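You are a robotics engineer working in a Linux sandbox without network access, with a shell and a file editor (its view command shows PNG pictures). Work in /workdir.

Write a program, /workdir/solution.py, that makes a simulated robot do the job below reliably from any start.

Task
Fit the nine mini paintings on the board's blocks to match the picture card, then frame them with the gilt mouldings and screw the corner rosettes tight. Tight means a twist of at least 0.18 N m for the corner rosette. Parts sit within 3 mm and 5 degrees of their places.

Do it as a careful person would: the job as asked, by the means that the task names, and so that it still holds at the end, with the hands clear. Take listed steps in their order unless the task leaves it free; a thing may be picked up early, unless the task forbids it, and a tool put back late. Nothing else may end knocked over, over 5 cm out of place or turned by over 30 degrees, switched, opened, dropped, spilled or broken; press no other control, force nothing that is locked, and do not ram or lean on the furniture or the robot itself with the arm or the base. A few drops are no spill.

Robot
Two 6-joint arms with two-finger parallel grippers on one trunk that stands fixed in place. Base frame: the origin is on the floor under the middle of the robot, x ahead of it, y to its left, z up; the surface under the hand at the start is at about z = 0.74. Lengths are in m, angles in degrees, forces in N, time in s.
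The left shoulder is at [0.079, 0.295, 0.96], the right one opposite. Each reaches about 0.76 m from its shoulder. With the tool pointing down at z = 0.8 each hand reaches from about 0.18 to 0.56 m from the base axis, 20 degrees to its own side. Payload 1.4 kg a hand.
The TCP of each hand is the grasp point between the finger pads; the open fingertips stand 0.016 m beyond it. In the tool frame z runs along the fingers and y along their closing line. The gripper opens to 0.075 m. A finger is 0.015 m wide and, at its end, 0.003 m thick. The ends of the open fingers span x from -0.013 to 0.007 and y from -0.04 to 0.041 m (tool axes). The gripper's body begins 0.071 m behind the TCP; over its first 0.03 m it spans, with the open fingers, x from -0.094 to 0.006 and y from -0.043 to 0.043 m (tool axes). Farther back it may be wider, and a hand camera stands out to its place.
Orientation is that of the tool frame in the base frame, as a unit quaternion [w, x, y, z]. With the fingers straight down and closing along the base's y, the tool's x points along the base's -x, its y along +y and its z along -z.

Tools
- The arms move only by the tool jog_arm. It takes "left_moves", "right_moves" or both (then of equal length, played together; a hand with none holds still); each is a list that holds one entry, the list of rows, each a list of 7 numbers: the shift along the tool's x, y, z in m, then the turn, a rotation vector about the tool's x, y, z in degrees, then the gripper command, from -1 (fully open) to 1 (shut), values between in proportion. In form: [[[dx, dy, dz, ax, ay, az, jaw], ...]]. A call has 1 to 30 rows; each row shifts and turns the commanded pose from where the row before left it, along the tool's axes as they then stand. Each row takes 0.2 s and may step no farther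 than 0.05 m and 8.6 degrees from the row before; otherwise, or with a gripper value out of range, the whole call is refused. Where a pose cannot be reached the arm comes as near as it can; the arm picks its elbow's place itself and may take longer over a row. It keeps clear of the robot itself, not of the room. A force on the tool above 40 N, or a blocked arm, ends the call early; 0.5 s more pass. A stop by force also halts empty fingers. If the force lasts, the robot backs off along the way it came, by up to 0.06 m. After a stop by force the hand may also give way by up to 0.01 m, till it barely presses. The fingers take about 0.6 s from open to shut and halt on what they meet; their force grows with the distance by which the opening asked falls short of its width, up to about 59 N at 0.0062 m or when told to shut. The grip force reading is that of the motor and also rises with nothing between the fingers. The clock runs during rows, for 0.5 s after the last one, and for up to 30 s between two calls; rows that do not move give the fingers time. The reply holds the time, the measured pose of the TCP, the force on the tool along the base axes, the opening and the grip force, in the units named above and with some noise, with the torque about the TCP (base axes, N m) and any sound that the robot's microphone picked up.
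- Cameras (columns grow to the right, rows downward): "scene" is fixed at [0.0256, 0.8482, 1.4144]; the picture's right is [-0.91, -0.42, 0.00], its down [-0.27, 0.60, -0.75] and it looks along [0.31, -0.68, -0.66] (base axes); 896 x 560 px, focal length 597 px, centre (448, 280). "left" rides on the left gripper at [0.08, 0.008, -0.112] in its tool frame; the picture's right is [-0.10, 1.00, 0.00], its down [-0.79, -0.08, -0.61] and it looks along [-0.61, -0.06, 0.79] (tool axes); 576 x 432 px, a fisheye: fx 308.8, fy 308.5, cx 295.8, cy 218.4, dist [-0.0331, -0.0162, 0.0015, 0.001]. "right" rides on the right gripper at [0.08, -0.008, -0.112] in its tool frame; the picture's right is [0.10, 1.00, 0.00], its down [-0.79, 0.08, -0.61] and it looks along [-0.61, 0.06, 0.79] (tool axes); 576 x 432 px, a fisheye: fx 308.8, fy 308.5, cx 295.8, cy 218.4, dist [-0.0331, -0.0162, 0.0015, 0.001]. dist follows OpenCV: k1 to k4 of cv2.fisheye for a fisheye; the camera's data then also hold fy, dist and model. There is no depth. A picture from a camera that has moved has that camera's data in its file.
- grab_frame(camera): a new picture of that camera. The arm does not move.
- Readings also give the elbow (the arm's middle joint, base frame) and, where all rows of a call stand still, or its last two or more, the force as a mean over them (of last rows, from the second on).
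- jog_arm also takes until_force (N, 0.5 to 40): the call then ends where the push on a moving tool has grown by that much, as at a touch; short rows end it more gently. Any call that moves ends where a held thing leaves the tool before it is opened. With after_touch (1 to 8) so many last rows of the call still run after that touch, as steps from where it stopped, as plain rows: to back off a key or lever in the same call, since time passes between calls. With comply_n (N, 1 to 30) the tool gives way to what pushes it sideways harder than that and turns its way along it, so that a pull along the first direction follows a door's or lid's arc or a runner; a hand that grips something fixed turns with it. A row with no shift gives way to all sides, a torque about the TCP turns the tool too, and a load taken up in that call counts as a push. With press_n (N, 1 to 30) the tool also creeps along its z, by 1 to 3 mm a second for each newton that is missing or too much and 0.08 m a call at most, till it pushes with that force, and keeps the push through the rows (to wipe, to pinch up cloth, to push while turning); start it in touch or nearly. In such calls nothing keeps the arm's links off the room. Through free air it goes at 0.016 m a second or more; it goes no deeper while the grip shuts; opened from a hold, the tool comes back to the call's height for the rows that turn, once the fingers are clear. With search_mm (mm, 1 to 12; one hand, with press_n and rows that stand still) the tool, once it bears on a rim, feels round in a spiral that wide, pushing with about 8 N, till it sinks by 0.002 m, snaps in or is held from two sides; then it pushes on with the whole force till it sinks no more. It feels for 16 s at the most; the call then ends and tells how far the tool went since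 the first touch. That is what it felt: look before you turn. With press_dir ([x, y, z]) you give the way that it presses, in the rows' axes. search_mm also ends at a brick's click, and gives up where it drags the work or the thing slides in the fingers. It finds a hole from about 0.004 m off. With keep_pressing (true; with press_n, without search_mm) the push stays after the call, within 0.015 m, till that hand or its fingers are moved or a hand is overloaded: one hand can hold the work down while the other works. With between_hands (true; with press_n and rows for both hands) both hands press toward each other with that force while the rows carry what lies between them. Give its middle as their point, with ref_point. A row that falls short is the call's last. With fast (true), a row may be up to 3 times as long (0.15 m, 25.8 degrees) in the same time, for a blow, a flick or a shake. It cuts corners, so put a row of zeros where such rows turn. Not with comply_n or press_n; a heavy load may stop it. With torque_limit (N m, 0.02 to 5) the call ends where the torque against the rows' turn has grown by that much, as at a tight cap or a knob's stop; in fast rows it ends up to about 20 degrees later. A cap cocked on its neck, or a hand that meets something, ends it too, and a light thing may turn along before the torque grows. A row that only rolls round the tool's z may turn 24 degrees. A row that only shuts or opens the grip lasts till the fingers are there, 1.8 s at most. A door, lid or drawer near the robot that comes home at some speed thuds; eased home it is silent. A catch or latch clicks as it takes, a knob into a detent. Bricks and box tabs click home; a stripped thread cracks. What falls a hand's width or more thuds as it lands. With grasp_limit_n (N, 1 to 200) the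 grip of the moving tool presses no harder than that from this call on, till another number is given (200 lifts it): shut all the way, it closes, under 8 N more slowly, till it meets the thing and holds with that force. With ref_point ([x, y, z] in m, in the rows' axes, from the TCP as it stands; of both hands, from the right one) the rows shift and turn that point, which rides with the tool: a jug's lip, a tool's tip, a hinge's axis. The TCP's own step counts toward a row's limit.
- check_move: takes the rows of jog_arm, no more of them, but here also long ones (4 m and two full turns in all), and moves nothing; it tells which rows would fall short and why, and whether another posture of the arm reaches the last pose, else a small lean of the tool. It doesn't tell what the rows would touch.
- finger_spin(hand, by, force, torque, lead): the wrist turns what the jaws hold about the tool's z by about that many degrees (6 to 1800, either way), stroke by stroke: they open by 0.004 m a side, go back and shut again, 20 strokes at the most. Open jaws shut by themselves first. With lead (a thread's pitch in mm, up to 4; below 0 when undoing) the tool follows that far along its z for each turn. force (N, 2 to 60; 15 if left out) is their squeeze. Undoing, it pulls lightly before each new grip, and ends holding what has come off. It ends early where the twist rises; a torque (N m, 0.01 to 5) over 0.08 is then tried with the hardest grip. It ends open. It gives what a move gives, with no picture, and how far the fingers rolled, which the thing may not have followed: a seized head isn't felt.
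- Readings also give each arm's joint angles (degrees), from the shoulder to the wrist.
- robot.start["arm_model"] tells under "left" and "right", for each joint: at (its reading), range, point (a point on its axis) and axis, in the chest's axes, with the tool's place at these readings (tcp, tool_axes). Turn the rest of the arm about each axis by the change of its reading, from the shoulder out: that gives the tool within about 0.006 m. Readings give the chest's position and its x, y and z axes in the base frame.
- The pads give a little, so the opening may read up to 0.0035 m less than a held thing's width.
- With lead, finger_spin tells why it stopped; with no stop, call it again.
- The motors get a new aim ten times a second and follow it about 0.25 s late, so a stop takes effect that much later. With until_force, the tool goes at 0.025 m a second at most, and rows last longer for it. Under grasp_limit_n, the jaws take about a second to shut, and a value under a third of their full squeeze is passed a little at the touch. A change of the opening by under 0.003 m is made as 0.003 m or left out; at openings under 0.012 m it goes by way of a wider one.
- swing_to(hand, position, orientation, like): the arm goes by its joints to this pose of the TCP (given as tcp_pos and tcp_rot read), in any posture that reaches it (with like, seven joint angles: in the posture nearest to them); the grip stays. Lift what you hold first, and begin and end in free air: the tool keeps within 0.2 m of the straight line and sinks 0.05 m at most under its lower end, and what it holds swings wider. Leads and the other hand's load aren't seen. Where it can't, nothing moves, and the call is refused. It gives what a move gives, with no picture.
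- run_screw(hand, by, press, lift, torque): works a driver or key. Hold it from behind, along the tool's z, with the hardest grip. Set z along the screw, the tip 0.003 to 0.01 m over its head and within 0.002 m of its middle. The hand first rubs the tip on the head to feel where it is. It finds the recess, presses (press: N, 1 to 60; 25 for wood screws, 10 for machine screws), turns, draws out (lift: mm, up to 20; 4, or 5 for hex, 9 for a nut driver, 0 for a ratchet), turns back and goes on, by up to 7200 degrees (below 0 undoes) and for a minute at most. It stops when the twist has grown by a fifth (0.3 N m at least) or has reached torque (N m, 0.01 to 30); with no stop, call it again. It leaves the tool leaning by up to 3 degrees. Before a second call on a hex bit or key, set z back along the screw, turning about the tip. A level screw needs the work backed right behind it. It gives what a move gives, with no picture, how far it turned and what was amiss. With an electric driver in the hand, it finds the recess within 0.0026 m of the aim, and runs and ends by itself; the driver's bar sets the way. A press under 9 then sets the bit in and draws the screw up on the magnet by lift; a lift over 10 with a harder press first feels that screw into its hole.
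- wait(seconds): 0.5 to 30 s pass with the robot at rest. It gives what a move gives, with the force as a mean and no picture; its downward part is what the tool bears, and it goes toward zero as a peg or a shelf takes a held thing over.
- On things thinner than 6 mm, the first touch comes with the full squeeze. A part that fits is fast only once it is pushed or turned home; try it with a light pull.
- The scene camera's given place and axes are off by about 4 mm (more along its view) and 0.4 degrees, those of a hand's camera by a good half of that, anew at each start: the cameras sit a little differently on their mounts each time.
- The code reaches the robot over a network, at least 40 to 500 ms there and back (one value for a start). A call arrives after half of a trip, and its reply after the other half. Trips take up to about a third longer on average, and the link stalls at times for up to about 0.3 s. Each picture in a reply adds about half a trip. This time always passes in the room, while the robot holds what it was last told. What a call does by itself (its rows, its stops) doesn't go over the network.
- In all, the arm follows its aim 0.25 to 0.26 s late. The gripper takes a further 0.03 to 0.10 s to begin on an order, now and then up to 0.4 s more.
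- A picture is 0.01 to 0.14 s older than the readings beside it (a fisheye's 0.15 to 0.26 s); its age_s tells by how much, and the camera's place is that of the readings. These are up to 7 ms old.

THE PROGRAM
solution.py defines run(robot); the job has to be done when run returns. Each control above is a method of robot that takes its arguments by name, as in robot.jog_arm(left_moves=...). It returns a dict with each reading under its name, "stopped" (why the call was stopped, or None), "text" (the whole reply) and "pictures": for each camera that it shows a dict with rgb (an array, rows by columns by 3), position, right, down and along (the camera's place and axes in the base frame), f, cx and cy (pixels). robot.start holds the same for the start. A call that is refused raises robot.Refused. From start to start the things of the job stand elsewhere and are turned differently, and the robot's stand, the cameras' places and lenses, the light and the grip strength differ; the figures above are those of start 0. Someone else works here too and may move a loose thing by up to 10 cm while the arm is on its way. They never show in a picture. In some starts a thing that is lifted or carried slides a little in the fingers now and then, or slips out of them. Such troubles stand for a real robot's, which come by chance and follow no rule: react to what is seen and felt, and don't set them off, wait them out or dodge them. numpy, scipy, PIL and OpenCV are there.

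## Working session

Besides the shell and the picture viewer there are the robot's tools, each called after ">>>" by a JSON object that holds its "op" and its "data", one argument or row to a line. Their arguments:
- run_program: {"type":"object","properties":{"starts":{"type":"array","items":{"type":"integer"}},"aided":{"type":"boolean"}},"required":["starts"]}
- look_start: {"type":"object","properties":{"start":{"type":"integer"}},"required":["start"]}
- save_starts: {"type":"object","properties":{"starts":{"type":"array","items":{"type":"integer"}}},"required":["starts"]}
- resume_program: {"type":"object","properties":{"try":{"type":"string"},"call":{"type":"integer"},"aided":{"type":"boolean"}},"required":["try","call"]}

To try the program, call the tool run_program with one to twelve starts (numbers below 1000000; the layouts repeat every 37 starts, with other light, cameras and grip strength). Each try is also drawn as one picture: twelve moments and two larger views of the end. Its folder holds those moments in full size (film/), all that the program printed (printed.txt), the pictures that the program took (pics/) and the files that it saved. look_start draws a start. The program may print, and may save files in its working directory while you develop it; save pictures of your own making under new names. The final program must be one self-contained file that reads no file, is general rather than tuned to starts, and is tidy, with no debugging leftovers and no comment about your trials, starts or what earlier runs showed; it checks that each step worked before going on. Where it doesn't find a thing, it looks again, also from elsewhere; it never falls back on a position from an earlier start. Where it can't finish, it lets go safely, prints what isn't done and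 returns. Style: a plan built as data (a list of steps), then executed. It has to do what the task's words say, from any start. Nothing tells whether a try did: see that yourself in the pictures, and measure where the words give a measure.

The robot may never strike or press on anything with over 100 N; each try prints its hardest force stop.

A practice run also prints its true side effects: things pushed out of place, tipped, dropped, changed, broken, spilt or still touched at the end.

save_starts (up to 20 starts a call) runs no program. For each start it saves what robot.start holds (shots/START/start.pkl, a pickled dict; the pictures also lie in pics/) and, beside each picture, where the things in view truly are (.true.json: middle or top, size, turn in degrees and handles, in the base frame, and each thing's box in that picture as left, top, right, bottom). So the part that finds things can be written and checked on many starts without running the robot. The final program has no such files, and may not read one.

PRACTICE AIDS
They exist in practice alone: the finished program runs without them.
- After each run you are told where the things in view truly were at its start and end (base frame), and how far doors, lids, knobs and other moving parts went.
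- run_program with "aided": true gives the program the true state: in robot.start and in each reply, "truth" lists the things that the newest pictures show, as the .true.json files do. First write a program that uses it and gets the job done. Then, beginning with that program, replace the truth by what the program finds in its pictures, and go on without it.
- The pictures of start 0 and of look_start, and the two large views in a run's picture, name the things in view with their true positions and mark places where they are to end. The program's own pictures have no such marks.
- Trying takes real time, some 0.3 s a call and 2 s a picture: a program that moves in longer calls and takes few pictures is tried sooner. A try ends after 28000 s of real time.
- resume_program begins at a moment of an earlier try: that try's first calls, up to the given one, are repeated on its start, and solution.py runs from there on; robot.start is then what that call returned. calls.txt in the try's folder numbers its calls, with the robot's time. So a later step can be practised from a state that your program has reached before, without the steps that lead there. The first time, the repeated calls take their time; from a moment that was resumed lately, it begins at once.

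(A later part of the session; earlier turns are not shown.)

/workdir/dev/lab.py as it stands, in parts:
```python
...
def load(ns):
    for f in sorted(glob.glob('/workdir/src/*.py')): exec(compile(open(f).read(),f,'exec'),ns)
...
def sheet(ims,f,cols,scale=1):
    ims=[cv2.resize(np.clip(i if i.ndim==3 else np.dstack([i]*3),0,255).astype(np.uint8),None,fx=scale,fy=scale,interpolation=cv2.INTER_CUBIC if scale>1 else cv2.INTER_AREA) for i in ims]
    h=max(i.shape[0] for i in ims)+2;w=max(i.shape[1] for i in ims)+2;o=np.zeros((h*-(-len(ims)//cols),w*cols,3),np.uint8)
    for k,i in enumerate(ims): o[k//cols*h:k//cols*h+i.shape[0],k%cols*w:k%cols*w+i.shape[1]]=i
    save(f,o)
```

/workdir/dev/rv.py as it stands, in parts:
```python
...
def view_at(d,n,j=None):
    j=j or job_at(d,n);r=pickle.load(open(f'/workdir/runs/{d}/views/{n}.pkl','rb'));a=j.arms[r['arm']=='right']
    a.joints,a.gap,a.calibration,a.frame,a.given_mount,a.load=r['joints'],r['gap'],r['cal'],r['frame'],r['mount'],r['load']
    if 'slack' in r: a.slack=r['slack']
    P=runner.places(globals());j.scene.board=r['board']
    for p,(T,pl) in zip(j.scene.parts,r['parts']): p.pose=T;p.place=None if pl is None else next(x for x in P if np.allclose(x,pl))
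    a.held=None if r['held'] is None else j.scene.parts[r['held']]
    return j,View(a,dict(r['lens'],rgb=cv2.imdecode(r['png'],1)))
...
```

```bash
cd /workdir; cat src/g_room.py src/b_arm.py
```

```text
# --------------------------------------------------------------------------- grasps and ways

HOVER, CLOSE, WIDE, FINGER_END = 0.045, 4 * MM, 12 * MM, 0.025
HEADINGS = turn(Z, np.arange(0, 360, 15) * DEG)
RUN_UP, PUSHES = 0.018, np.arange(0.02, 0.15, 0.02)
FIRST_TURN, STROKE = 90 * DEG, 180 * DEG


@dataclass
class Hop:
    """One carry of a part: by which arm and grasp, from where to where, and whether that is its goal."""
    effort: float
    part: Part
    arm: Arm
    grasp: np.ndarray
    source: np.ndarray
    target: np.ndarray
    final: bool


def raised(pose, height):
    return shift(z=max(0, height - pose[2, 3])) @ pose


def turns_of(kind, pose):
    """The poses that count as the same: a rosette may be turned anyhow."""
    return pose @ HEADINGS[:None if kind is ROSETTE else 1]


class Room:
    """The free space over the table, as if one part were not there."""

    def __init__(self, scene, arms, without=None):
        self.scene, self.arms = scene, arms
        relief = scene.relief(without)
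        self.charts = {margin: widened(relief, margin) for margin in (0, CLOSE, WIDE)}

    def meets(self, points, margin):
        """Whether each set of points comes within a margin of something on the table."""
        heights = at(self.charts[margin], points)
        return ((heights > 0) & (TABLE + heights + margin > points[..., 2])).any(-1)

    def hand_efforts(self, arm, hands, cloud, spare=2 * MM):
        """How awkward hand poses are: infinitely, where they are blocked or lack that much reach to spare."""
        efforts = np.full(hands.shape[:-2], np.inf)
        usable = arm.reaches(hands, spare) & arm.reaches(shift(z=HOVER) @ hands, spare - 4 * MM)
        hands = hands[usable]
        points = apply(hands, cloud)
        strain = np.interp(arm.solve(hands)[1], (0, 0.012, 0.02, 0.03), (3, 1.6, 0.5, 0)) + 0.4 * ~arm.reaches(hands, 15 * MM)
        x, y, _ = place_of(hands @ arm.mount()).T
        strain += 2 * ((x < 0.16) & (abs(y) < 0.46))  # the robot's platform hides the fingers' work from the camera
        blocked = self.meets(points[:, cloud[:, 2] > FINGER_END], 0) | arm.meets_body(hands, cloud)
        efforts[usable] = np.where(blocked, np.inf, 4 * self.meets(points, 0) + 1.5 * self.meets(points, CLOSE) + strain)
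        return efforts

    def efforts(self, kind, poses, fingers=True, spare=2 * MM):
        """The effort of each grasp, by each arm, on a part at each pose; the fingers' ends may be left out."""
        cloud = hand_cloud(kind.width + 4 * MM)
        cloud = cloud if fingers else cloud[cloud[:, 2] > FINGER_END]
        efforts = np.stack([self.hand_efforts(arm, poses[:, None] @ kind.grasps, cloud, spare) for arm in self.arms], 1)
        _, offset, _, tilt = kind.grips
        return efforts + ((tilt - 10) / 50) ** 2 + 0.8 * (abs(offset) > 0.06)

    def fitting(self, kind, board, place, stroke=STROKE):
        """The poses in which a part fits a place on the board, and the efforts of putting it there.
        A rosette needs room for a stroke, which best begins with the camera facing the board."""
        _, offset, _, tilt = kind.grips
        poses = turns_of(kind, board @ place)
        efforts = self.efforts(kind, poses, False, 8 * MM) + ((tilt - 10) / 25) ** 2
        if kind is ROSETTE:
            efforts = np.mean([np.roll(efforts, step, 0) for step in range(round(stroke / DEG / 15) + 1)], 0)
            efforts += 2.5 * np.maximum(HEADINGS[:, :2, X] @ unit(place_of(place)[:2]), 0)[:, None, None] ** 2
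        suitable = ((offset < 0) == (kind is MOULDING)) & (abs(tilt) <= kind.most_tilt)
        return poses, np.where(suitable, efforts, np.inf)

    def spots(self, part, near, random, keep_clear=0):
        """Free spots on the table where a part can be laid down, and the efforts of doing so."""
        x, y, yaw = random.uniform((0.2, -0.6, 0), (0.65, 0.6, 2 * np.pi), (4000, 3)).T
        poses = upright(x, y, TABLE, yaw)
        taken = self.charts[WIDE] + widened(self.scene.off_table + keep_clear, WIDE) + (GRID_X < 0.19)
        poses = poses[~at(taken, apply(poses, part.shape[0].hull)).any(-1)][:500]
        return poses, self.efforts(part.kind, poses) + norm(place_of(poses) - place_of(near), axis=1)[:, None, None]

    def pushes(self, part):
        """Contacts on a part's rim (x along the push), and the efforts of pushing it there
        with the shut fingers by each length in PUSHES and taking it in the pose that it swings into."""
        points, outward, _ = (some[::len(some) // 16] for some in part.shape[0].rim)
        contacts = levelled(part.pose) @ upright(*points.T, 0, np.arctan2(-outward[:, Y], -outward[:, X]))
        slants = np.tile((-20 * DEG, 0, 20 * DEG), len(contacts))
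        contacts = contacts.repeat(3, 0) @ turn(Z, slants)
        trailing, hull, troubles, efforts = inv(contacts) @ levelled(part.pose), part.shape[0].hull, 0, []
        starts, on_card = self.efforts(FINGER, contacts @ shift(-RUN_UP)), at(self.scene.card_relief, part.hull).max()
        for length in PUSHES:
            swing = PUSHES[0] * trailing[:, Y, 3] / ((points ** 2).sum(1).mean() / 2 + (trailing[:, :2, 3] ** 2).sum(1))
            trailing, slants = turn(Z, swing) @ trailing, slants - swing
            poses = contacts @ shift(length) @ trailing
            astray = (at(self.scene.off_table, apply(poses, hull * 0.6)).any(1)
                      | (at(self.scene.card_relief, apply(poses, hull)).max(1) > on_card + 4 * MM))
            troubles += 0.1 + slants ** 2 + 2 * (at(self.charts[0], apply(poses, hull)) > 0).mean(1) + np.where(astray, np.inf, 0)
            pushing = np.maximum(starts, self.efforts(FINGER, contacts @ shift(length))).min((1, 2))
            remote = norm(abs(place_of(poses)[:, :2]) - (0.38, 0.3), axis=1)
            efforts.append(troubles + pushing + np.minimum(self.efforts(part.kind, poses).min((1, 2)), 3 + 30 * remote))
        return contacts, np.array(efforts)

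    def next_hop(self, part, goals, spots, noise):
        """The first carry on the easiest way to a goal, which may lead over spots and both arms."""
        sources = turns_of(part.kind, levelled(part.pose))
        taking = self.efforts(part.kind, sources)
        taking += noise(taking.shape)
        targets, laying = (np.concatenate(pair) for pair in zip(goals, spots))
        laying += noise((len(targets), 1, 1))
        final = np.arange(len(targets)) < len(goals[0])
        onward = laying + np.where(final, 0, np.inf)[:, None, None]
        for _ in range(3):
            to_go = np.where(final, 0, 1.5 + (laying + onward.min(0)).min((1, 2)))
            onward = laying + to_go[:, None, None]
        totals = taking.min(0) + onward.min(0)
        arm, grasp = np.unravel_index(totals.argmin(), totals.shape)
        target = onward[:, arm, grasp].argmin()
        return Hop(totals.min(), part, self.arms[arm], part.kind.grasps[grasp], sources[taking[:, arm, grasp].argmin()],
                   targets[target], final[target])

    def way(self, arm, goal):
        """Joint angles along a free way to a hand pose."""
        cloud = hand_cloud(max(arm.gap, arm.opening))
        if arm.held:
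            cloud = np.vstack([cloud, apply(arm.load, arm.held.shape[0].hull)])
        ways = [[goal]]
        for height in min(arm.hand[2, 3], goal[2, 3]) + np.array([0.03, 0.07, 0.12, 0.2, 0.28]):
            ways += [[raised(arm.hand, height), *hub, raised(goal, height), goal]
                     for hub in ([], [stance(0.38, 0.25 * arm.side, height, 0, 10)])]
        troubles = []
        for waypoints in ways:
            joints = arm.route(waypoints, stride=0.02)
            hands = arm.hand_at(joints)
            points = apply(hands, cloud)
            cramped = ((joints < JOINT_LOW) | (joints > JOINT_HIGH)).any(1) | (joints[:, 2] < 28 * DEG)
            troubles.append((self.meets(points, WIDE) + 3 * cramped + 10 * (self.meets(points, 0) | arm.meets_body(hands, cloud))).sum())
            if not troubles[-1]:
                break
        path = np.vstack([arm.joints, arm.route(ways[np.argmin(troubles)])])
        return np.vstack([path[1:-1], path[-2] + np.outer((0.5, 0.8, 0.94, 1), path[-1] - path[-2])])

    def viewpoints(self, arm, target):
        """The free hand poses from which a place can be seen."""
        heading, tilt, height = np.array(list(product(range(-180, 180, 15), (-10, 5, 20, 35), (0.09, 0.14, 0.22)))).T
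        hands = stance(*place_of(target)[:2], TABLE, heading, tilt) @ shift(0.02, 0, height)
        cloud = hand_cloud(FULLY_OPEN)
        return hands[arm.reaches(hands, 0.01) & ~self.meets(apply(hands, cloud), WIDE) & ~arm.meets_body(hands, cloud)]

    def view_efforts(self, view, hands, part):
        """How poorly a fitted part and the paintings would show with a view's hand in these poses."""
        x, y, z = place_of(inv(part.pose) @ hands @ view.arm.mount()).T
        off = (x, abs(y) - 0.11, z - 0.22, 0.05 * (y < 0)) if part.kind is MOULDING else (np.hypot(x, y) - 0.1, z - 0.2)
        paintings = place_of(self.scene.board @ PAINTING_PLACES)
        overhead = (part.kind is MOULDING) & (abs(y) < 0.3 * z)
        return (10 * norm(off, axis=0) + 100 * overhead - 4 * view.shows(part.hull, hands).mean(1)
                - 1.5 * view.shows(paintings, hands).mean(1) + 0.15 * norm(view.arm.solve(hands)[0] - view.arm.joints, axis=1))

    def outlooks(self, arm, target, count):
        """Hand poses that show a place from postures as different as can be."""
        hands = self.viewpoints(arm, target)
        if not len(hands):
            return hands
        postures = arm.solve(hands)[0] * (1, 1, 0.6, 1, 2, 0.5)
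        chosen = [postures[:, 5].argmax()]
        while len(chosen) < count:
            chosen.append(norm(postures[:, None] - postures[chosen], axis=2).min(1).argmax())
        return hands[sorted(chosen, key=lambda index: postures[index, 5])]

    def work_effort(self, board, kinds):
        """The effort of fitting what is still to do of some kinds, with the board at this pose."""
        return sum(self.fitting(kind, board, place)[1].min() for kind in kinds for place in PLACES[kind]
                   if not (part := self.scene.part_at(place)) or kind is ROSETTE and not part.tight)

    def working_pose(self):
        """The pose of the board at and around which the hands can best work on it, with its feet on the table."""
        boards = upright(np.arange(0.35, 0.44, 6 * MM)[:, None], np.array([-0.02, 0, 0.02]), TABLE, 0)
        efforts = np.array([[min(self.work_effort(board, (MOULDING, ROSETTE)), 30) for board in row] for row in boards])
        efforts += 30 * at(self.scene.off_table, apply(boards, BOARD[0].hull * 0.88)).any(-1)
        efforts = efforts[:-2] + efforts[1:-1] + efforts[2:]
        return boards[1:-1][np.unravel_index(efforts.argmin(), efforts.shape)]
# ----------------------------------------------------------------------------------------- arms
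# A hand's frame lies between the ends of the fingers: z runs up the fingers, y along their
# closing line and x away from the hand's camera.

SHOULDER_OUT, UPPER_ARM, FOREARM_OUT, FOREARM, WRIST = 0.02, 0.264, -0.06, 0.245, 0.074
KINK = np.arctan2(-FOREARM_OUT, FOREARM)
WRIST_TO_TCP = shift(0.044, 0, 0.1664)
TCP_TO_HAND = shift(0.0025, 0, 0.016) @ turn(Y, np.pi)
JOINT_LOW = np.array([-100, -85, 20, -84, -84, -114]) * DEG
JOINT_HIGH = np.array([100, 114, 168, 84, 84, 114]) * DEG
BACKLASH = np.array([0.145, 0.058, 0.056, 0.02, 0.07, 0.048]) * DEG
FRICTION_LAG = np.array([0.08, 0.64, 0.32, 0.12, 0.2, 0.17]) * DEG + BACKLASH
STEADY_ELBOW, ELBOW_STEP = 35 * DEG, 7 * DEG  # a straighter elbow sways, and a faster one falls behind
FULLY_OPEN = 0.075
FLEX = 0.15 * MM  # how far the fingertips give for each newton, unseen by the motors
# How far off a calibration may be: six joints, the base's place and lean, the camera's mount.
CALIBRATION_SPREAD = np.array([3 * DEG] * 6 + [0.03, 0.03, 6 * MM] + [0.5 * DEG] * 2 + [1.5 * MM] * 3 + [0.3 * DEG] * 3)
USUAL_POSTURE = np.array([0, 35, 85, 60, 0, 0]) * DEG  # here the fingertips lie within millimetres of where they are read


def camera_pose(picture):
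    return rigid(np.array([picture[axis] for axis in ("right", "down", "along")]).T, picture["position"])


class Arm:
    """One arm: its calibrated kinematics, and moves that make up for the friction of its joints."""

    def __init__(self, robot, name):
        self.robot, self.name = robot, name
        self.side = 1 if name == "left" else -1
        self.base = shift(0.06, 0.3 * self.side, 0.96)
        self.calibration, self.frame = np.zeros(len(CALIBRATION_SPREAD)), np.eye(4)
        self.joints, self.sag = np.zeros(6), np.zeros(6)
        self.read(robot.start)
        self.aim = self.motors
        self.given_mount = inv(self.tcp_at(self.motors) @ TCP_TO_HAND) @ camera_pose(robot.start["pictures"][name])
        self.opening = FULLY_OPEN
        self.fingertips = self.held = self.load = None

    def tcp_at(self, joints):
        """Where the motors put the TCP at these joint angles."""
        q = np.moveaxis(joints, -1, 0)
        return (self.base @ turn(Z, q[0]) @ shift(SHOULDER_OUT) @ turn(Y, q[1]) @ shift(z=UPPER_ARM)
                @ turn(Y, q[2]) @ shift(FOREARM_OUT, 0, FOREARM) @ turn(Y, q[3]) @ shift(z=WRIST)
                @ turn(X, q[4]) @ turn(Z, q[5]) @ WRIST_TO_TCP)

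    def base_error(self):
        return self.frame @ self.base @ motion(np.append(self.calibration[6:11], 0)) @ inv(self.base)

    def hand_at(self, joints):
        """Where the hand truly is at these joint readings."""
        return self.base_error() @ self.tcp_at(joints + self.calibration[:6]) @ TCP_TO_HAND

    def mount(self):
        return shift(*self.calibration[11:14]) @ self.given_mount @ motion(np.r_[0, 0, 0, self.calibration[14:]])

    def solve(self, hand, limit=JOINT_LOW[2] - KINK):
        """Joint readings for hand poses, and how much reach is to spare (below 0: it falls short)."""
        wrist = inv(self.base_error() @ self.base) @ hand @ inv(WRIST_TO_TCP @ TCP_TO_HAND)
        x, y, z = np.moveaxis(place_of(wrist), -1, 0)
        swing = np.arctan2(y, x)
        axes = turn(Z, -swing) @ wrist
        pitch = np.arctan2(axes[..., 0, 2], axes[..., 2, 2]) % (2 * np.pi)
        sway = -np.arcsin(np.clip(axes[..., 1, 2], -1, 1))
        roll = np.arctan2(axes[..., 1, 0], axes[..., 1, 1])
        out = np.hypot(x, y) - SHOULDER_OUT - WRIST * np.sin(pitch)
        up = z - WRIST * np.cos(pitch)
        lower = np.hypot(FOREARM_OUT, FOREARM)
        longest = UPPER_ARM ** 2 + lower ** 2 + 2 * UPPER_ARM * lower * np.cos(limit)
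        spare = np.sqrt(np.maximum(longest - up ** 2, 0)) - out
        out = out + np.minimum(spare, 0)
        bend = np.arccos(np.clip((out ** 2 + up ** 2 - UPPER_ARM ** 2 - lower ** 2) / (2 * UPPER_ARM * lower), -1, 1))
        shoulder = np.arctan2(out, up) - np.arctan2(lower * np.sin(bend), UPPER_ARM + lower * np.cos(bend))
        joints = np.stack([swing, shoulder, bend + KINK, pitch - shoulder - bend - KINK, sway, roll], -1)
        return joints - self.calibration[:6], spare

    def reaches(self, hand, margin=0.0):
        """Whether the hand can take these poses, with some length and angle to spare."""
        joints, spare = self.solve(hand)
        room = np.minimum(joints - JOINT_LOW, JOINT_HIGH - joints)[..., [0, 1, 3, 4, 5]].min(-1)
        return (spare >= margin) & (room >= margin * 5) & (joints[..., 2] <= JOINT_HIGH[2])

    def meets_body(self, hands, points):
        """Whether these points of the hand come too near the robot's platform or the arm's own column."""
        nominal = self.tcp_at(self.solve(hands)[0]) @ TCP_TO_HAND
        x, y, z = np.moveaxis(np.concatenate([apply(nominal, points), apply(hands, points) + (0.01, 0, 0.01)], -2), -1, 0)
        return ((x < 0.176) & (abs(y) < 0.46) & (z < 0.875) | (np.hypot(x - 0.06, abs(y) - 0.3) < 0.085)).any(-1)

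    def read(self, reply):
        """Takes in a reply; the TCP's reading refines the coarser joint readings."""
        self.posture = list(reply[self.name + "_joint angles"])
        angles, sign = np.array(self.posture) * DEG, -self.side
        joints = np.array([sign * angles[0], angles[1], angles[3], angles[4],
                           sign * (angles[5] - QUARTER), sign * angles[6]])
        w, *xyz = reply[self.name + "_tcp_rot"]
        tcp = rigid(Rotation.from_quat([*xyz, w]).as_matrix(), reply[self.name + "_tcp_pos"])
        errors = step_of(inv(tcp) @ self.tcp_at(joints + np.vstack([np.zeros(6), np.eye(6) * 1e-5])))
        errors /= [0.1 * MM] * 3 + [0.06 * DEG] * 3
        slopes = np.vstack([(errors[1:] - errors[0]).T / 1e-5, np.eye(6) / (0.04 * DEG)])
        self.set_motors(joints - np.linalg.lstsq(slopes, np.append(errors[0], np.zeros(6)), rcond=None)[0])
        self.gap = reply[self.name + "_gripper_width"]
        self.force = np.array(reply[self.name + "_wrist_force"])
        self.torque = np.array(reply[self.name + "_ft_torque"])

    def read_camera(self, picture):
        """Takes in the camera's place that comes with a picture: it is newer than the last reply."""
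        hand = self.base_error() @ camera_pose(picture) @ inv(self.given_mount)
        self.set_motors(self.solve(hand, limit=0)[0] + self.calibration[:6])

    def set_motors(self, angles):
        """The joints trail their motors by the play in their gears."""
        self.motors, self.joints = angles, np.clip(self.joints, angles - BACKLASH, angles + BACKLASH)

    @property
    def hand(self):
        return self.hand_at(self.joints)

    def pause(self, seconds):
        self.read(self.robot.wait(seconds=seconds))

    def send(self, aims, **options):
        """Plays joint aims as rows of jog_arm. Returns why it stopped early, or None."""
        jaw = float(np.clip(1 - 2 * self.opening / FULLY_OPEN, -1, 1))
        for first in range(0, len(aims), 30):
            chunk = np.vstack([self.aim, aims[first:first + 30]])
            tcps = self.tcp_at(chunk)
            steps = step_of(inv(tcps[:-1]) @ tcps[1:]) / ([1] * 3 + [DEG] * 3)
            fast = norm(steps[:, :3], axis=1).max() > 0.049 or norm(steps[:, 3:], axis=1).max() > 8.5
            reply = self.robot.jog_arm(**{self.name + "_moves": [[[*row, jaw] for row in steps.tolist()]]},
                                       **options, **({"fast": True} if fast else {}))
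            self.read(reply)
            stopped = reply["stopped"] or next((key for key in reply if "out of reach" in key), None)
            self.aim = chunk[-1]
            if stopped:
                self.pause(0.5)
                self.aim = self.motors
                return stopped
        return None

    def follow(self, path, rest=1, free=True, **options):
        """Follows joint angles; each aim leads its joint by the lag that friction and weight cause.
        In free air, the lag that remains corrects the guess of what the weight does."""
        path = np.vstack([self.joints, path])
        way = np.clip((self.aim - self.joints - self.sag) / FRICTION_LAG, -1, 1)
        aims = []
        for before, joints in zip(path, path[1:]):
            way = np.clip(way + (joints - before) / (0.05 * DEG), -1, 1)
            aims.append(np.clip(joints + self.sag + way * FRICTION_LAG, JOINT_LOW - 3 * DEG, JOINT_HIGH + 3 * DEG))
            if free:
                self.joints = np.clip(self.joints, joints - 0.5 * DEG, joints + 0.5 * DEG)
        stopped = self.send(np.array(aims + aims[-1:] * rest), **options)
        if stopped:
            raise Setback(stopped)
        if free and self.joints[2] > STEADY_ELBOW:
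            lag = self.aim - self.joints
            moved = (self.joints - path[0]) * way > 0.05 * DEG
            sag = np.where(moved, (self.sag + lag - way * FRICTION_LAG) / 2, self.sag)
            self.sag = np.clip(np.clip(sag, lag - 1.3 * FRICTION_LAG, lag + 1.3 * FRICTION_LAG), -2 * DEG, 2 * DEG)

    def route(self, waypoints, stride=0.045, start=None):
        """Joint angles along straight lines through hand poses; the roll keeps within its range, the elbow within its speed."""
        path = [self.joints if start is None else self.solve(start)[0]]
        for goal in waypoints:
            joints = np.array([path[-1], self.solve(goal)[0]])
            ends = self.hand_at(joints)
            angles = Rotation.from_matrix(ends[:, :3, :3]).as_euler("ZYX")
            angles[:, 0] = joints[:, 0] - joints[:, 5] + wrap(angles[:, 0] - joints[:, 0] + joints[:, 5])
            count = 1 + int(max(norm(np.diff(place_of(ends), axis=0)) / stride, norm(np.diff(angles, axis=0)) / (15 * DEG)))
            yaw, pitch, roll = np.linspace(*angles, count + 1)[1:].T
            poses = upright(*np.linspace(*place_of(ends), count + 1)[1:].T, yaw) @ turn(Y, pitch) @ turn(X, roll)
            path.extend(np.clip(self.solve(poses)[0], JOINT_LOW - DEG, JOINT_HIGH + DEG))
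        path = np.array(path)
        rows = np.r_[0, np.cumsum(1 + abs(np.diff(path[:, 2])) // ELBOW_STEP)]
        return np.stack([np.interp(np.arange(1, rows[-1] + 1), rows, angles) for angles in path.T], 1)

    def go(self, *waypoints, stride=0.045, **options):
        self.follow(self.route(waypoints, stride), **options)

    def settle(self, goal, within, tries=3):
        """Corrects small errors until the fingertips are at the goal, within a distance or one for each axis."""
        for _ in range(tries):
            error = step_of(inv(goal) @ self.hand)
            if norm(error[:3] / within) < 1 and norm(error[3:]) < np.max(within) * 20:
                break
            self.go(goal)

    def haul(self, goal, within):
        """Drags something heavy over the table, hardly pressing down and never lifting. Each further step adds to the aim what
        the joints lack, so that the hand keeps its lean against the drag. It ends early where the grip slips or the load sticks."""
        gap, highest = self.gap, self.hand[2, 3] + 1 * MM
        for count in range(40):
            (x, y, _), yaw = place_of(self.hand) - place_of(goal), yaw_of(self.hand @ inv(goal))
            to_go = max(np.hypot(x, y), abs(yaw) / 6)
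            if to_go < within or self.gap < gap - 4 * MM or self.hand[2, 3] > highest + 3 * MM or norm(self.force) > 20:
                break
            x, y, yaw = np.multiply((x, y, yaw), max(1 - 9 * MM / to_go, 0))
            height = min(self.hand[2, 3] + (self.force[Z] - 1) * 0.7 * MM, highest)
            near = upright(goal[0, 3] + x, goal[1, 3] + y, height, yaw) @ shift(*-place_of(goal)) @ goal
            if count == 0:
                self.go(shift(z=-2 * MM) @ near, stride=3 * MM, rest=2, free=False)
            else:
                self.send(self.aim + np.outer((0.33, 0.67, 1, 1, 1), self.solve(near)[0] - self.joints))
        self.go(self.hand, free=False)

    def grip(self, opening, **options):
        self.opening = opening
        self.send(np.array([self.aim] * 2), **options)

    def reset_aim(self):
        """Sets the aim outright to where the arm is: many small steps, or a stop, shift it by an unknown amount."""
        aim = self.joints
        tcp = self.tcp_at(aim)
        *xyz, w = Rotation.from_matrix(tcp[:3, :3]).as_quat().tolist()
        with suppress(self.robot.Refused):
            self.read(self.robot.swing_to(hand=self.name, position=place_of(tcp).tolist(), orientation=[w, *xyz], like=self.posture))
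            self.aim, self.sag = aim, np.zeros(6)
```

```bash
cd /workdir/dev; cat rv.py t_ep.py p_drop.py t_find.py; ls ../runs | tail -15
```

```text
"""replay helpers for traced runs"""
import sys; sys.path.insert(0,'/workdir/dev')
from lab import *
load(globals())
import runner
WANT_WP=False
START=pickle.load(open('/workdir/shots/0/start.pkl','rb'))
class Rb: start=START
def calls(d):
    f=open(f'/workdir/runs/{d}/calls.pkl','rb');o=[]
    while True:
        try: o.append(pickle.load(f))
        except EOFError: return o
def fmt(T): return np.round(step_of(T)/([MM]*3+[DEG]*3),1)
def job_at(d,n):
    import os
    ks=sorted(int(f[:-4]) for f in os.listdir(f'/workdir/runs/{d}/ck') if f.endswith('pkl'));k=max([x for x in ks if x<=n] or ks[:1])
    j=Job(Rb);runner.restore(globals(),j,pickle.load(open(f'/workdir/runs/{d}/ck/{k}.pkl','rb')));return j
def view_at(d,n,j=None):
    j=j or job_at(d,n);r=pickle.load(open(f'/workdir/runs/{d}/views/{n}.pkl','rb'));a=j.arms[r['arm']=='right']
    a.joints,a.gap,a.calibration,a.frame,a.given_mount,a.load=r['joints'],r['gap'],r['cal'],r['frame'],r['mount'],r['load']
    if 'slack' in r: a.slack=r['slack']
    P=runner.places(globals());j.scene.board=r['board']
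    for p,(T,pl) in zip(j.scene.parts,r['parts']): p.pose=T;p.place=None if pl is None else next(x for x in P if np.allclose(x,pl))
    a.held=None if r['held'] is None else j.scene.parts[r['held']]
    return j,View(a,dict(r['lens'],rgb=cv2.imdecode(r['png'],1)))
def overlay(v,items=(),S=2,clear=None,crop=None):
    im=cv2.resize(v.lens['rgb'],None,fx=S,fy=S,interpolation=cv2.INTER_CUBIC)
    cs,_=cv2.findContours(cv2.resize(v.clear if clear is None else clear,None,fx=S,fy=S),cv2.RETR_LIST,cv2.CHAIN_APPROX_NONE);cv2.drawContours(im,cs,-1,(255,0,255),1)
    for sh,T in items:
        P=visible_edges(sh,apply(inv(T),place_of(v.camera)))[0]
        for u in (v.pixels(apply(T,P))+.5)*S-.5: cv2.circle(im,tuple(np.round(u*16).astype(int)),12,(0,255,0),-1,cv2.LINE_AA,4)
    if crop is not None:
        c=np.round(v.pixels(np.array(crop[0]))*S).astype(int);h=int(crop[1]*S);im=cv2.copyMakeBorder(im,h,h,h,h,0);c=np.clip(c,0,[int(576*S),int(432*S)]);im=im[c[1]:c[1]+2*h,c[0]:c[0]+2*h]
    return im
def show(d,ns,cols=2,S=1.3,crop=None):
    ims=[]
    for n in ns:
        j,v=view_at(d,n);it=[(BOARD+j.scene.shape_of(j.scene.fitted()),j.scene.board)]+[(p.shape,p.pose) for p in j.scene.loose() if p.pose is not None]
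        if v.arm.held: it.append((v.arm.held.shape,v.hand@v.arm.load))
        im=overlay(v,it,S,crop=crop and (place_of(v.hand),crop));cv2.putText(im,str(n),(5,20),0,.7,(255,255,0),2);ims.append(im)
    sheet(ims,'/workdir/tmp/a.png',cols)
def probe_im(v,shape,T,clear,S=3,win=2.5):
    p=Probes(v,shape,T,clear,8);off,st=p.nearest(win);P,O,_=visible_edges(shape,apply(inv(T),place_of(v.camera)));U=v.pixels(apply(T,P))
    im=cv2.resize(v.lens['rgb'],None,fx=S,fy=S,interpolation=cv2.INTER_CUBIC)
    for u,o,s,ok in zip(U,off,st,p.usable):
        if ok: cv2.circle(im,tuple(np.round(((u+.5)*S-.5)*16).astype(int)),16,(0,255,0) if abs(o)<1 and s>.4 else (255,0,0) if s<=.4 else (0,255,255) if o>0 else (255,0,255),-1,cv2.LINE_AA,4)
    U=U[p.usable];lo=np.maximum((U.min(0)-15)*S,0).astype(int);hi=((U.max(0)+15)*S).astype(int);return im[lo[1]:hi[1],lo[0]:hi[0]]
if __name__=='__main__':
    a=sys.argv;show(a[1],[int(x) for x in a[2].split(',')],int(a[3]) if len(a)>3 else 2,float(a[4]) if len(a)>4 else 1.3,int(a[5]) if len(a)>5 else None)
import sys,os,glob
from rv import *
EP=[]
for d in sorted(glob.glob('/workdir/runs/051_*')):
    run=os.path.basename(d);eps=[]
    for n,name,k,x in calls(run):
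        if name!='grab_frame' or not os.path.exists(f'{d}/views/{n}.pkl'): continue
        tr=x.get('truth') or [];b=[t for t in tr if 'board' in t['name']]
        for t in tr:
            if 'board' in t['name']: continue
            z=t['centre'][2];kind=t['name'].split()[1]
            normal={'moulding':(.747,.759),'painting':(.746,.762),'rosette':(.746,.778,.772)}[kind]
            if t['tilt']<3 and min(abs(z-a) for a in normal)<.0015: continue
            e=next((e for e in eps if e['kind']==kind and np.abs(np.subtract(e['t']['centre'],t['centre'])).max()<.0015 and abs(e['t']['tilt']-t['tilt'])<3 and n-e['ns'][-1]<90),None)
            if e: e['ns'].append(n);e['b']=e['b'] or (b[0] if b else None)
            else: eps.append(dict(run=run,kind=kind,t=t,b=b[0] if b else None,ns=[n]))
    for e in eps:
        held=[pickle.load(open(f'{d}/views/{n}.pkl','rb'))['held'] is not None for n in e['ns']]
        e['ns']=[n for n,h in zip(e['ns'],held) if not h]
        if len(e['ns'])>=2:
            EP.append(e);t=e['t'];print(len(EP)-1,run[-4:],e['kind'][:4],e['ns'][0],e['ns'][-1],len(e['ns']),np.round((np.array(t['centre'])-[*e['b']['centre'][:2],.74])*1000).astype(int) if e['b'] else t['centre'],'yaw',t['yaw'],'tilt',t['tilt'])
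pickle.dump(EP,open('/workdir/tmp/ep.pkl','wb'))
"""practice of the recovery: opens the fingers on the way, mostly over the board; stops before the tightening"""
import numpy as np, os, re
import runner
def patch(G,job,R):
    Arm,Job=G['Arm'],G['JobClass'];log=G['log'];rng=np.random.default_rng(int(re.findall(r'\d+',os.getcwd())[-1]));G['LIMIT'][0]=60
    P={'painting':.25,'moulding':.5,'rosette':.5};armed=[None];count={}
    otake=Job.take
    def take(s,h):
        armed[0]=None;otake(s,h);k=h.part.kind.name
        if h.final and not h.part.face_down and s.scene.over_board(h.target) and count.get(k,0)<3 and rng.random()<P[k]: armed[0]=rng.uniform(.45,1.05)
    Job.take=take
    osend=Arm.send
    def send(a,aims,**k):
        if armed[0] is None or not a.held or len(aims)<5: return osend(a,aims,**k)
        i=max(1,min(int(armed[0]*len(aims)),len(aims)-1));armed[0]=None;kind=a.held.kind;count[kind.name]=count.get(kind.name,0)+1
        tcps=a.tcp_at(np.vstack([a.aim,aims[:min(i+2,30)]]));steps=G['step_of'](np.linalg.inv(tcps[:-1])@tcps[1:])/([1]*3+[np.pi/180]*3)
        jaw=float(np.clip(1-2*(kind.width+.006)/.075,-1,1))
        a.read(R.jog_arm(**{a.name+'_moves':[[[*row,1. if n<i-1 else jaw] for n,row in enumerate(steps.tolist())]]},fast=True));a.aim=aims[len(steps)-1]
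        a.grip(kind.width+.006);a.grip(0);log('DROP',kind.name,job.scene.parts.index(a.held),G['fmt'](np.linalg.inv(job.scene.board)@a.hand@a.load))
        return 'dropped'
    Arm.send=send
    def tighten(s,p): raise runner.Stop()
    Job.tighten=tighten
"""t_find.py RUN index lo hi : lose part index, review each view alone"""
import sys,os
from rv import *
run,idx,lo,hi=sys.argv[1],*map(int,sys.argv[2:5])
for n in sorted(int(f[:-4]) for f in os.listdir(f'/workdir/runs/{run}/views')):
    if not lo<=n<=hi: continue
    j,v=view_at(run,n);S=j.scene;p=S.parts[idx];old=p.pose;p.lose();t=time.time()
    S.review(v)
    print(n,v.arm.name[0],None if p.pose is None else (fmt(p.pose),p.face_down),'%.1fs'%(time.time()-t))
050_start3711
050_start3722
050_start3723
050_start43
051_start3713
051_start3714
051_start3715
051_start3716
051_start3717
051_start3718
051_start3719
051_start3721
051_start3724
051_start3725
051_start3726
```

```bash
cd /workdir/dev; cat runner.py; cat ../src/a_geometry.py | sed -n 1,109p | grep -n "^def \|^class \|^[A-Z]" ; python - <<'E'
import pickle
ep=pickle.load(open('/workdir/tmp/ep.pkl','rb'))
for i,e in enumerate(ep):
    print(i,e['run'][-4:] if isinstance(e['run'],str) else e['run'],e['kind'][:4],[round(x,3) for x in e['t']['centre']],e['t']['yaw'],e['t']['tilt'],len(e['ns']),e['ns'][0])
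E
```

```text
"""dev wrapper: traces skills, logs calls, writes checkpoints. Used as: solution.py = source + 'from runner import wrap; run=wrap(globals())'"""
import pickle,time,os,json,traceback,functools,sys
import numpy as np
np.set_printoptions(precision=1,suppress=True,linewidth=220)
class Stop(Exception): pass
class Rec:
    def __init__(s,robot,n=0):
        s.robot=robot;s.start=robot.start;s.Refused=robot.Refused;s.n=n;s.clock=0;s.f=open('calls.pkl','wb');s.pics=0;s.truth=robot.start.get('truth');s.last=robot.start
    def __getattr__(s,name):
        if name.startswith('__'): raise AttributeError(name)
        def f(**k):
            s.n+=1;r=getattr(s.robot,name)(**k);rr={a:b for a,b in r.items() if a!='pictures'};s.clock=r.get('clock',s.clock)
            if name=='grab_frame': s.pics+=1
            else: s.last=r
            if 'truth' in r: s.truth=r['truth']
            pickle.dump((s.n,name,k,rr),s.f);s.f.flush()
            if r.get('stopped') or any('sound' in a or 'reach' in a for a in r) or name in('finger_spin',): s.log('  !',name,r['text'].replace('\n',' | ')[:700] if name=='finger_spin' else [(a,r[a]) for a in r if a=='stopped' or 'sound' in a or 'reach' in a])
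            return r
        return f
def wrap_run(G,resume=None,patch=None):
    def run(robot):
        np=G['np'];inv=np.linalg.inv;MM=.001;DEG=np.pi/180;out=open('trace.txt','w');t0=time.time();depth=[0]
        R=Rec(robot)
        def log(*a): print('%4d %6.1f'%(R.n,R.clock),' '*depth[0],*a,file=out,flush=True)
        R.log=log;G['log']=log
        fmt=G['fmt']=lambda T:np.round(G['step_of'](T)/([MM]*3+[DEG]*3),1)
        def desc(T): return '(%.3f %.3f %.3f h%.0f t%.0f)'%(*T[:3,3],G['yaw_of'](T)/DEG,np.degrees(np.arcsin(T[2,0]))*1)
        def hook(cls,name,after=None,before=None):
            o=getattr(cls,name)
            def f(*a,**k):
                if before: log(name,*before(*a,**k));depth[0]+=1
                try: r=o(*a,**k)
                finally:
                    if before: depth[0]-=1
                if after: log(name,*after(r,*a,**k))
                return r
            setattr(cls,name,f)
        Job,Scene,Arm,View=G['Job'],G['Scene'],G['Arm'],G['View']
        ofit=G['fit_within'];last=[None]
        def fit(*a,**k): last[0]=ofit(*a,**k);return last[0]
        G['fit_within']=fit;q=lambda:'n%d s%.2f'%(last[0].count,last[0].support)
        os.makedirs('views',exist_ok=True);olook=Job.look
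        def look(s,a):
            v=olook(s,a);v.n=R.n
            pickle.dump(dict(arm=a.name,joints=a.joints,gap=a.gap,cal=a.calibration,frame=a.frame,mount=a.given_mount,load=a.load if a.held else None,held=s.scene.parts.index(a.held) if a.held else None,board=s.scene.board,
                parts=[(p.pose,p.place) for p in s.scene.parts],lens={k:x for k,x in v.lens.items() if k!='rgb'},png=G['cv2'].imencode('.png',v.lens['rgb'])[1]),open('views/%d.pkl'%R.n,'wb'))
            return v
        Job.look=look
        hook(Job,'take',before=lambda s,h:(h.arm.name,h.part.kind.name,s.scene.parts.index(h.part),'from',desc(h.source@h.grasp),'to',desc(h.target@h.grasp),'final' if h.final else 'stage','e%.1f'%h.effort))
        hook(Job,'lower',after=lambda r,s,a,h,w:(fmt(inv(h)@a.hand),r));hook(Job,'grasp',after=lambda r,s,a,h,w,l:('gap',a.gap))
        LL=[];osl=Job.see_load
        def see_load(s,v):
            r=osl(s,v);LL[:]=[fmt(v.arm.load)[[0,2]],'p%.1f'%(np.arctan2(v.arm.load[0,2],v.arm.load[2,2])/DEG),q().split()[1]] if r else ['-']
            if sys._getframe(1).f_code.co_name!='see_work': log('see_load',*LL)
            return r
        Job.see_load=see_load
        hook(Job,'see_work',after=lambda r,s,a:(fmt(inv(min(G['PAINTING_PLACES'] if a.held.kind.name=='painting' else G['MOULDING_PLACES'] if a.held.kind.name=='moulding' else G['ROSETTE_PLACES'],key=lambda p:np.linalg.norm((p-r)[:2,3])))@r),'B',fmt(s.scene.board)[[0,1,5]],q(),'F',a.force,'L',*LL))
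        hook(Job,'steer',before=lambda *a,**k:());hook(Job,'is_fast',after=lambda r,s,a:(r,'Fz',a.force[2],'z%.1f'%((inv(s.scene.board)@a.hand@a.load)[2,3]/MM-33.5)));hook(Job,'touch',after=lambda r,s,a,p:('%.1f'%((r-(s.scene.board@p)[2,3])/MM),'kin',fmt(inv(s.hand_for(a,p))@a.hand)[:3],'Fz',a.force[2]))
        hook(Job,'lay_down',before=lambda s,a,T:(desc(T),))
        hook(Job,'find',before=lambda s,p:(p.kind.name,))
        hook(Job,'slide_board',before=lambda s,g,w:(desc(s.scene.board),desc(g)),after=lambda r,s,g,w:(desc(s.scene.board),))
        hook(Arm,'haul',before=lambda a,g,w:(desc(a.hand),'to',desc(g)),after=lambda r,a,g,w:(fmt(inv(g)@a.hand),'gap',a.gap))
        osend=Arm.send
        def send(a,aims,**k):
            r=osend(a,aims,**k)
            if sys._getframe(1).f_code.co_name=='haul': log('step',desc(a.hand),'lean%.1f'%(G['lean_of'](a.hand)/DEG),'F',a.force,'gap',a.gap)
            return r
        Arm.send=send
        hook(Job,'push',before=lambda s,p,c,l:(p.kind.name,desc(p.pose),desc(c),'%.2f'%l),after=lambda r,s,p,c,l:(None if p.pose is None else desc(p.pose),))
        hook(Job,'turn_over',before=lambda s,p:(p.kind.name,desc(p.pose)),after=lambda r,s,p:(None if p.pose is None else desc(p.pose),p.face_down))
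        hook(Job,'tip_over',before=lambda s,p:(desc(p[0]),))
        hook(Job,'get_to_know',after=lambda r,s,a:(a.name,desc(r[1]),a.fingertips is not None,a.calibration/([DEG]*6+[MM]*3+[DEG]*2+[MM]*3+[DEG]*3)))
        hook(Job,'survey',after=lambda r,s:([None if p.pose is None else desc(p.pose) for p in s.scene.parts],))
        hook(Job,'nudge',before=lambda s,p,x,pl,r=.03:('%.2f'%x,pl,r));hook(Job,'stroke',after=lambda r,s,a,h,gently:(r,'z%.1f'%((inv(s.scene.board)@a.hand)[2,3]/MM),'turned %.0f'%((G['yaw_of'](inv(a.hand)@h[0])/DEG+30)%360-30),'T',a.torque[2],'F',a.force,'gap',a.gap))
        hook(Job,'look_at',after=lambda r,s,p:(r.arm.name,desc(r.hand),'eye',fmt(inv(p.pose)@r.camera)[:3].round(),q()))
        hook(Scene,'gaps',after=lambda r,s,v,p:(None if r is None else r/MM,q()))
        hook(Scene,'sits',after=lambda r,s,v,p:(r,fmt(inv(s.board@p.place)@last[0].pose),q(),'B',fmt(s.board)[[0,1,2,5]]))
        osight=Scene.sight
        def sight(s,v,p,g,*a,**k):
            r=osight(s,v,p,g,*a,**k)
            if sys._getframe(1).f_code.co_name not in('<listcomp>','identify','see_load','sits'): log(' sight',p.kind.name,*(('OK',fmt(inv(g)@r.pose),'n%d s%.2f'%(r.count,r.support)) if r else ('FAIL',fmt(inv(g)@last[0].pose),q())))
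            return r
        Scene.sight=sight
        if resume: R.start=pickle.load(open('/workdir/shots/0/start.pkl','rb'))
        job=Job(R)
        if resume:
            ck=pickle.load(open(resume(robot) if callable(resume) else resume,'rb'));R.n=ck['n'];restore(G,job,ck)
        if resume: dump(G,job,R.n)
        oatt=G['attempt'];bad=[];LIMIT=G.setdefault('LIMIT',[22])
        def attempt(j,name,action):
            if j.scene.parts and not any(a.held for a in j.arms): dump(G,j,R.n)
            if len(bad)>LIMIT[0] and name not in('recover','clear the hands'): raise Stop()
            log('=====',name,'real %.0f cpu %.0f'%(time.time()-t0,time.process_time()))
            def act():
                try: action()
                except (G['Setback'],R.Refused) as e: log('SETBACK',repr(e));bad.append(e);depth[0]=0;raise
            return oatt(j,name,act)
        G['attempt']=attempt;G['Job']=lambda r:job;G['JobClass']=Job
        try:
            if patch: patch(G,job,R)
            G['plain_run'](R)
        except Stop: log('STOPPED');print('dev stop')
        except Exception: log(traceback.format_exc());print(traceback.format_exc()[-900:])
        log('END real %.0f cpu %.0f pics %d'%(time.time()-t0,time.process_time(),R.pics))
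    return run
def places(G): return G['PAINTING_PLACES']+G['MOULDING_PLACES']+G['ROSETTE_PLACES']
def dump(G,j,n):
    S=j.scene;P=places(G);os.makedirs('ck',exist_ok=True)
    if not os.path.exists('ck/maps.npz'): np.savez_compressed('ck/maps.npz',off_table=S.off_table,card_relief=S.card_relief)
    pickle.dump(dict(n=n,maps=os.path.abspath('ck/maps.npz'),arms=[{k:v for k,v in a.__dict__.items() if k not in('robot','picture')} for a in j.arms],
        scene={k:v for k,v in S.__dict__.items() if k not in('parts','paintings','off_table','card_relief')},
        parts=[dict({k:v for k,v in p.__dict__.items() if k not in('kind','front','place')},kind=p.kind.name,art=p.front[0].colour,place=next((i for i,x in enumerate(P) if x is p.place),None)) for p in S.parts]),open('ck/%d.pkl'%n,'wb'))
def restore(G,j,ck):
    S=j.scene;P=places(G);S.__dict__.update(ck['scene']);S.__dict__.update(np.load(ck['maps']));S.parts=[]
    for a,d in zip(j.arms,ck['arms']): a.__dict__.update(d)
    for d in ck['parts']:
        d=dict(d);k=d.pop('kind').upper();art=d.pop('art');pl=d.pop('place')
        p=G['Part'](G[k],G['painting_shape'](art) if k=='PAINTING' else G[k+'_SHAPE']);p.__dict__.update(d);p.place=None if pl is None else P[pl];S.parts.append(p)
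        if k=='ROSETTE' and pl is not None: p.place=min(G['ROSETTE_PLACES'],key=lambda x:np.linalg.norm((S.board@x-p.pose)[:2,3]))
    S.paintings=S.parts[:9]
    if S.board_home is None: S.board_home=G['upright'](.50,.03,.74,.3)
    if S.working_pose is None and G.get('WANT_WP',True):
        ps,S.parts=S.parts,[];S.working_pose=j.room().working_pose();S.parts=ps
4:The hand cameras find all things by their known shapes, and views of the board calibrate the arms.
5:The job is a list of steps (see make_plan); each step looks again, acts and checks its result.
6:Lengths are in metres and angles in radians; a pose is a 4 x 4 matrix.
19:MM = 0.001
20:DEG = np.pi / 180
21:QUARTER = np.pi / 2
22:X, Y, Z = range(3)
23:TABLE = 0.74
26:class Setback(Exception):
32:def shift(x=0.0, y=0.0, z=0.0):
39:def turn(axis, angle):
48:def upright(x, y, z, yaw):
52:def stance(x, y, z, heading, tilt):
57:def motion(step):
64:def step_of(pose):
69:def place_of(pose):
73:def yaw_of(pose):
77:def lean_of(pose):
81:def levelled(pose):
85:def miss(pose, place):
91:def apply(pose, points):
96:def wrap(angle, period=2 * np.pi):
100:def unit(vectors):
104:def rigid(axes, place):
0 3713 pain [0.481, 0.121, 0.763] -67.0 13 5 153
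1 3713 pain [0.419, 0.172, 0.754] -38.0 17 12 259
2 3713 pain [0.413, 0.171, 0.753] -42.0 11 15 367
3 3713 moul [0.528, 0.001, 0.76] 78.0 9 275 534
4 3713 moul [0.402, -0.11, 0.77] 0.0 6 3 1471
5 3713 moul [0.562, -0.018, 0.757] 52.0 7 90 1471
6 3713 moul [0.402, -0.1, 0.77] 5.0 6 7 1480
7 3713 moul [0.403, -0.096, 0.77] 7.0 6 28 1502
8 3713 moul [0.403, -0.099, 0.77] 8.0 8 48 1598
9 3713 moul [0.3, 0.014, 0.766] -90.0 108 76 1598
10 3713 moul [0.405, -0.116, 0.765] 19.0 13 4 1744
11 3713 moul [0.4, -0.12, 0.765] 18.0 13 3 1777
12 3713 moul [0.558, -0.021, 0.757] 54.0 7 3 1777
13 3713 moul [0.39, -0.108, 0.769] 23.0 80 2 1811
14 3713 moul [0.547, -0.041, 0.758] 51.0 172 4 1902
15 3713 moul [0.575, -0.096, 0.747] 64.0 180 2 1932
16 3713 moul [0.531, -0.281, 0.747] 79.0 180 3 2000
17 3713 moul [0.523, -0.197, 0.747] 41.0 180 2 2064
18 3713 moul [0.512, -0.272, 0.747] -114.0 180 2 2085
19 3713 moul [0.586, -0.112, 0.747] -112.0 180 2 2125
20 3713 moul [0.157, -0.281, 0.007] -179.0 180 86 2179
21 3713 moul [0.406, -0.104, 0.759] 179.0 179 86 2179
22 3714 pain [0.458, 0.065, 0.774] -74.0 0 216 139
23 3714 pain [0.399, 0.136, 0.76] -71.0 9 3 259
24 3714 pain [0.323, 0.027, 0.768] -70.0 10 3 408
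25 3715 pain [0.439, 0.125, 0.764] -111.0 13 6 136
26 3715 pain [0.449, 0.025, 0.766] -82.0 10 16 183
27 3715 pain [0.396, -0.033, 0.767] -98.0 10 3 391
28 3715 moul [0.508, 0.016, 0.769] 83.0 35 56 608
29 3715 moul [0.321, -0.029, 0.775] -100.0 0 186 712
30 3715 moul [0.496, 0.013, 0.768] 89.0 90 157 815
31 3715 moul [0.494, 0.013, 0.768] 90.0 90 308 1412
32 3715 moul [0.397, -0.103, 0.77] 15.0 11 133 1455
33 3715 moul [0.406, -0.138, 0.769] 34.0 16 17 1806
34 3716 moul [0.568, -0.074, 0.747] 84.0 180 15 450
35 3716 moul [0.358, 0.255, 0.747] 34.0 180 2 607
36 3716 moul [0.517, 0.022, 0.759] -91.0 180 6 652
37 3716 moul [0.516, 0.024, 0.759] -89.0 180 61 743
38 3716 moul [0.514, 0.024, 0.759] -90.0 180 3 1117
39 3717 moul [0.506, 0.014, 0.769] 85.0 32 55 462
40 3717 moul [0.397, 0.121, 0.77] -179.0 59 64 632
41 3717 moul [0.516, 0.012, 0.76] 79.0 9 47 632
42 3717 moul [0.393, -0.107, 0.768] 3.0 10 3 812
43 3717 moul [0.522, 0.012, 0.759] 76.0 9 5 812
44 3717 moul [0.392, -0.097, 0.77] 4.0 7 2 822
45 3717 moul [0.393, -0.089, 0.77] 8.0 6 405 829
46 3717 moul [0.523, 0.014, 0.759] 76.0 9 10 829
47 3717 moul [0.52, 0.015, 0.76] 78.0 9 120 889
48 3717 moul [0.442, 0.095, 0.784] -17.0 16 118 913
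49 3717 moul [0.397, 0.12, 0.77] -180.0 48 405 913
50 3717 moul [0.393, -0.087, 0.771] 9.0 8 12 1204
51 3717 moul [0.499, 0.08, 0.774] -10.0 6 287 1204
52 3717 moul [0.527, 0.009, 0.758] 73.0 13 287 1204
53 3718 pain [0.389, -0.122, 0.762] -122.0 13 3 216
54 3718 pain [0.393, -0.032, 0.774] -72.0 0 170 311
55 3718 pain [0.322, -0.02, 0.767] -80.0 9 3 416
56 3718 pain [0.317, -0.075, 0.766] -92.0 10 103 565
57 3719 pain [0.428, 0.017, 0.774] -100.0 0 411 326
58 3719 pain [0.328, 0.064, 0.774] -93.0 0 381 444
59 3719 pain [0.387, 0.06, 0.785] -59.0 18 353 531
60 3721 pain [0.409, -0.025, 0.767] -88.0 9 17 349
61 3724 moul [0.504, 0.009, 0.769] 84.0 28 43 417
62 3724 moul [0.395, -0.104, 0.776] 5.0 10 24 497
63 3724 moul [0.493, 0.005, 0.768] 89.0 90 231 553
64 3724 moul [0.379, -0.109, 0.773] 5.0 8 11 553
65 3724 moul [0.369, -0.097, 0.769] 36.0 15 151 632
66 3724 moul [0.36, -0.092, 0.768] 18.0 24 69 1233
67 3725 pain [0.459, 0.162, 0.755] -95.0 19 56 138
68 3725 pain [0.458, 0.06, 0.773] -84.0 8 4 282
69 3725 pain [0.341, 0.043, 0.772] -85.0 6 3 473
70 3725 moul [0.517, 0.022, 0.765] 102.0 81 42 630
71 3725 moul [0.519, 0.019, 0.765] 103.0 81 44 802
72 3725 moul [0.401, -0.254, 0.752] -9.0 90 34 835
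73 3725 moul [0.51, -0.035, 0.769] 64.0 46 2 952
74 3725 moul [0.522, -0.042, 0.767] 64.0 104 33 959
75 3725 moul [0.521, -0.04, 0.767] 66.0 100 54 1148
76 3726 pain [0.381, 0.159, 0.755] 2.0 21 17 458
77 3726 moul [0.397, -0.096, 0.77] -4.0 8 5 706
78 3726 moul [0.324, -0.027, 0.785] -139.0 8 35 733
79 3726 moul [0.395, -0.087, 0.769] -5.0 38 35 733
80 3726 moul [0.303, -0.01, 0.774] -136.0 15 2 971
81 3726 moul [0.395, -0.072, 0.769] -3.0 35 2 971
82 3726 moul [0.407, -0.11, 0.756] -21.0 9 9 1037
83 3726 moul [0.304, -0.014, 0.774] -120.0 21 35 1037
84 3726 rose [0.375, -0.01, 0.774] -150.0 0 5 1604
```

```bash
cd /workdir/dev; cat > epv.py <<'E'
"""epv.py e1,e2,.. k cols scale : show k views of each episode with the true part's centre"""
import sys
from rv import *
EP=pickle.load(open('/workdir/tmp/ep.pkl','rb'))
def truth_in_board(e):
    b=e['b'];return (np.array(e['t']['centre'])-[*b['centre'][:2],.74]),e['t']['yaw'],b
if __name__=='__main__':
    a=sys.argv;ims=[]
    for i in map(int,a[1].split(',')):
        e=EP[i];ns=e['ns'][:int(a[2])]
        for n in ns:
            j,v=view_at(e['run'],n);im=cv2.resize(v.lens['rgb'],None,fx=float(a[4]),fy=float(a[4]),interpolation=cv2.INTER_AREA)
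            cv2.putText(im,'%d:%d t%d'%(i,n,e['t']['tilt']),(5,20),0,.6,(255,255,0),2);ims.append(im)
    sheet(ims,'/workdir/tmp/a.png',int(a[3]))
E
python epv.py 28,30,40,45 4 4 0.8; python -c "
import pickle
ep=pickle.load(open('/workdir/tmp/ep.pkl','rb'));print(ep[28]['t'],ep[28]['b'])"
```

```text
{'name': 'gilt moulding', 'centre': [0.508, 0.016, 0.769], 'size': [0.253, 0.024, 0.014], 'yaw': 83.0, 'tilt': 35, 'foot_top_z': [0.751, 0.786]} {'name': 'mounting board', 'centre': [0.397, 0.025, 0.757], 'size': [0.254, 0.254, 0.034], 'yaw': 0.0, 'tilt': 0, 'foot_top_z': [0.74, 0.773]}
```

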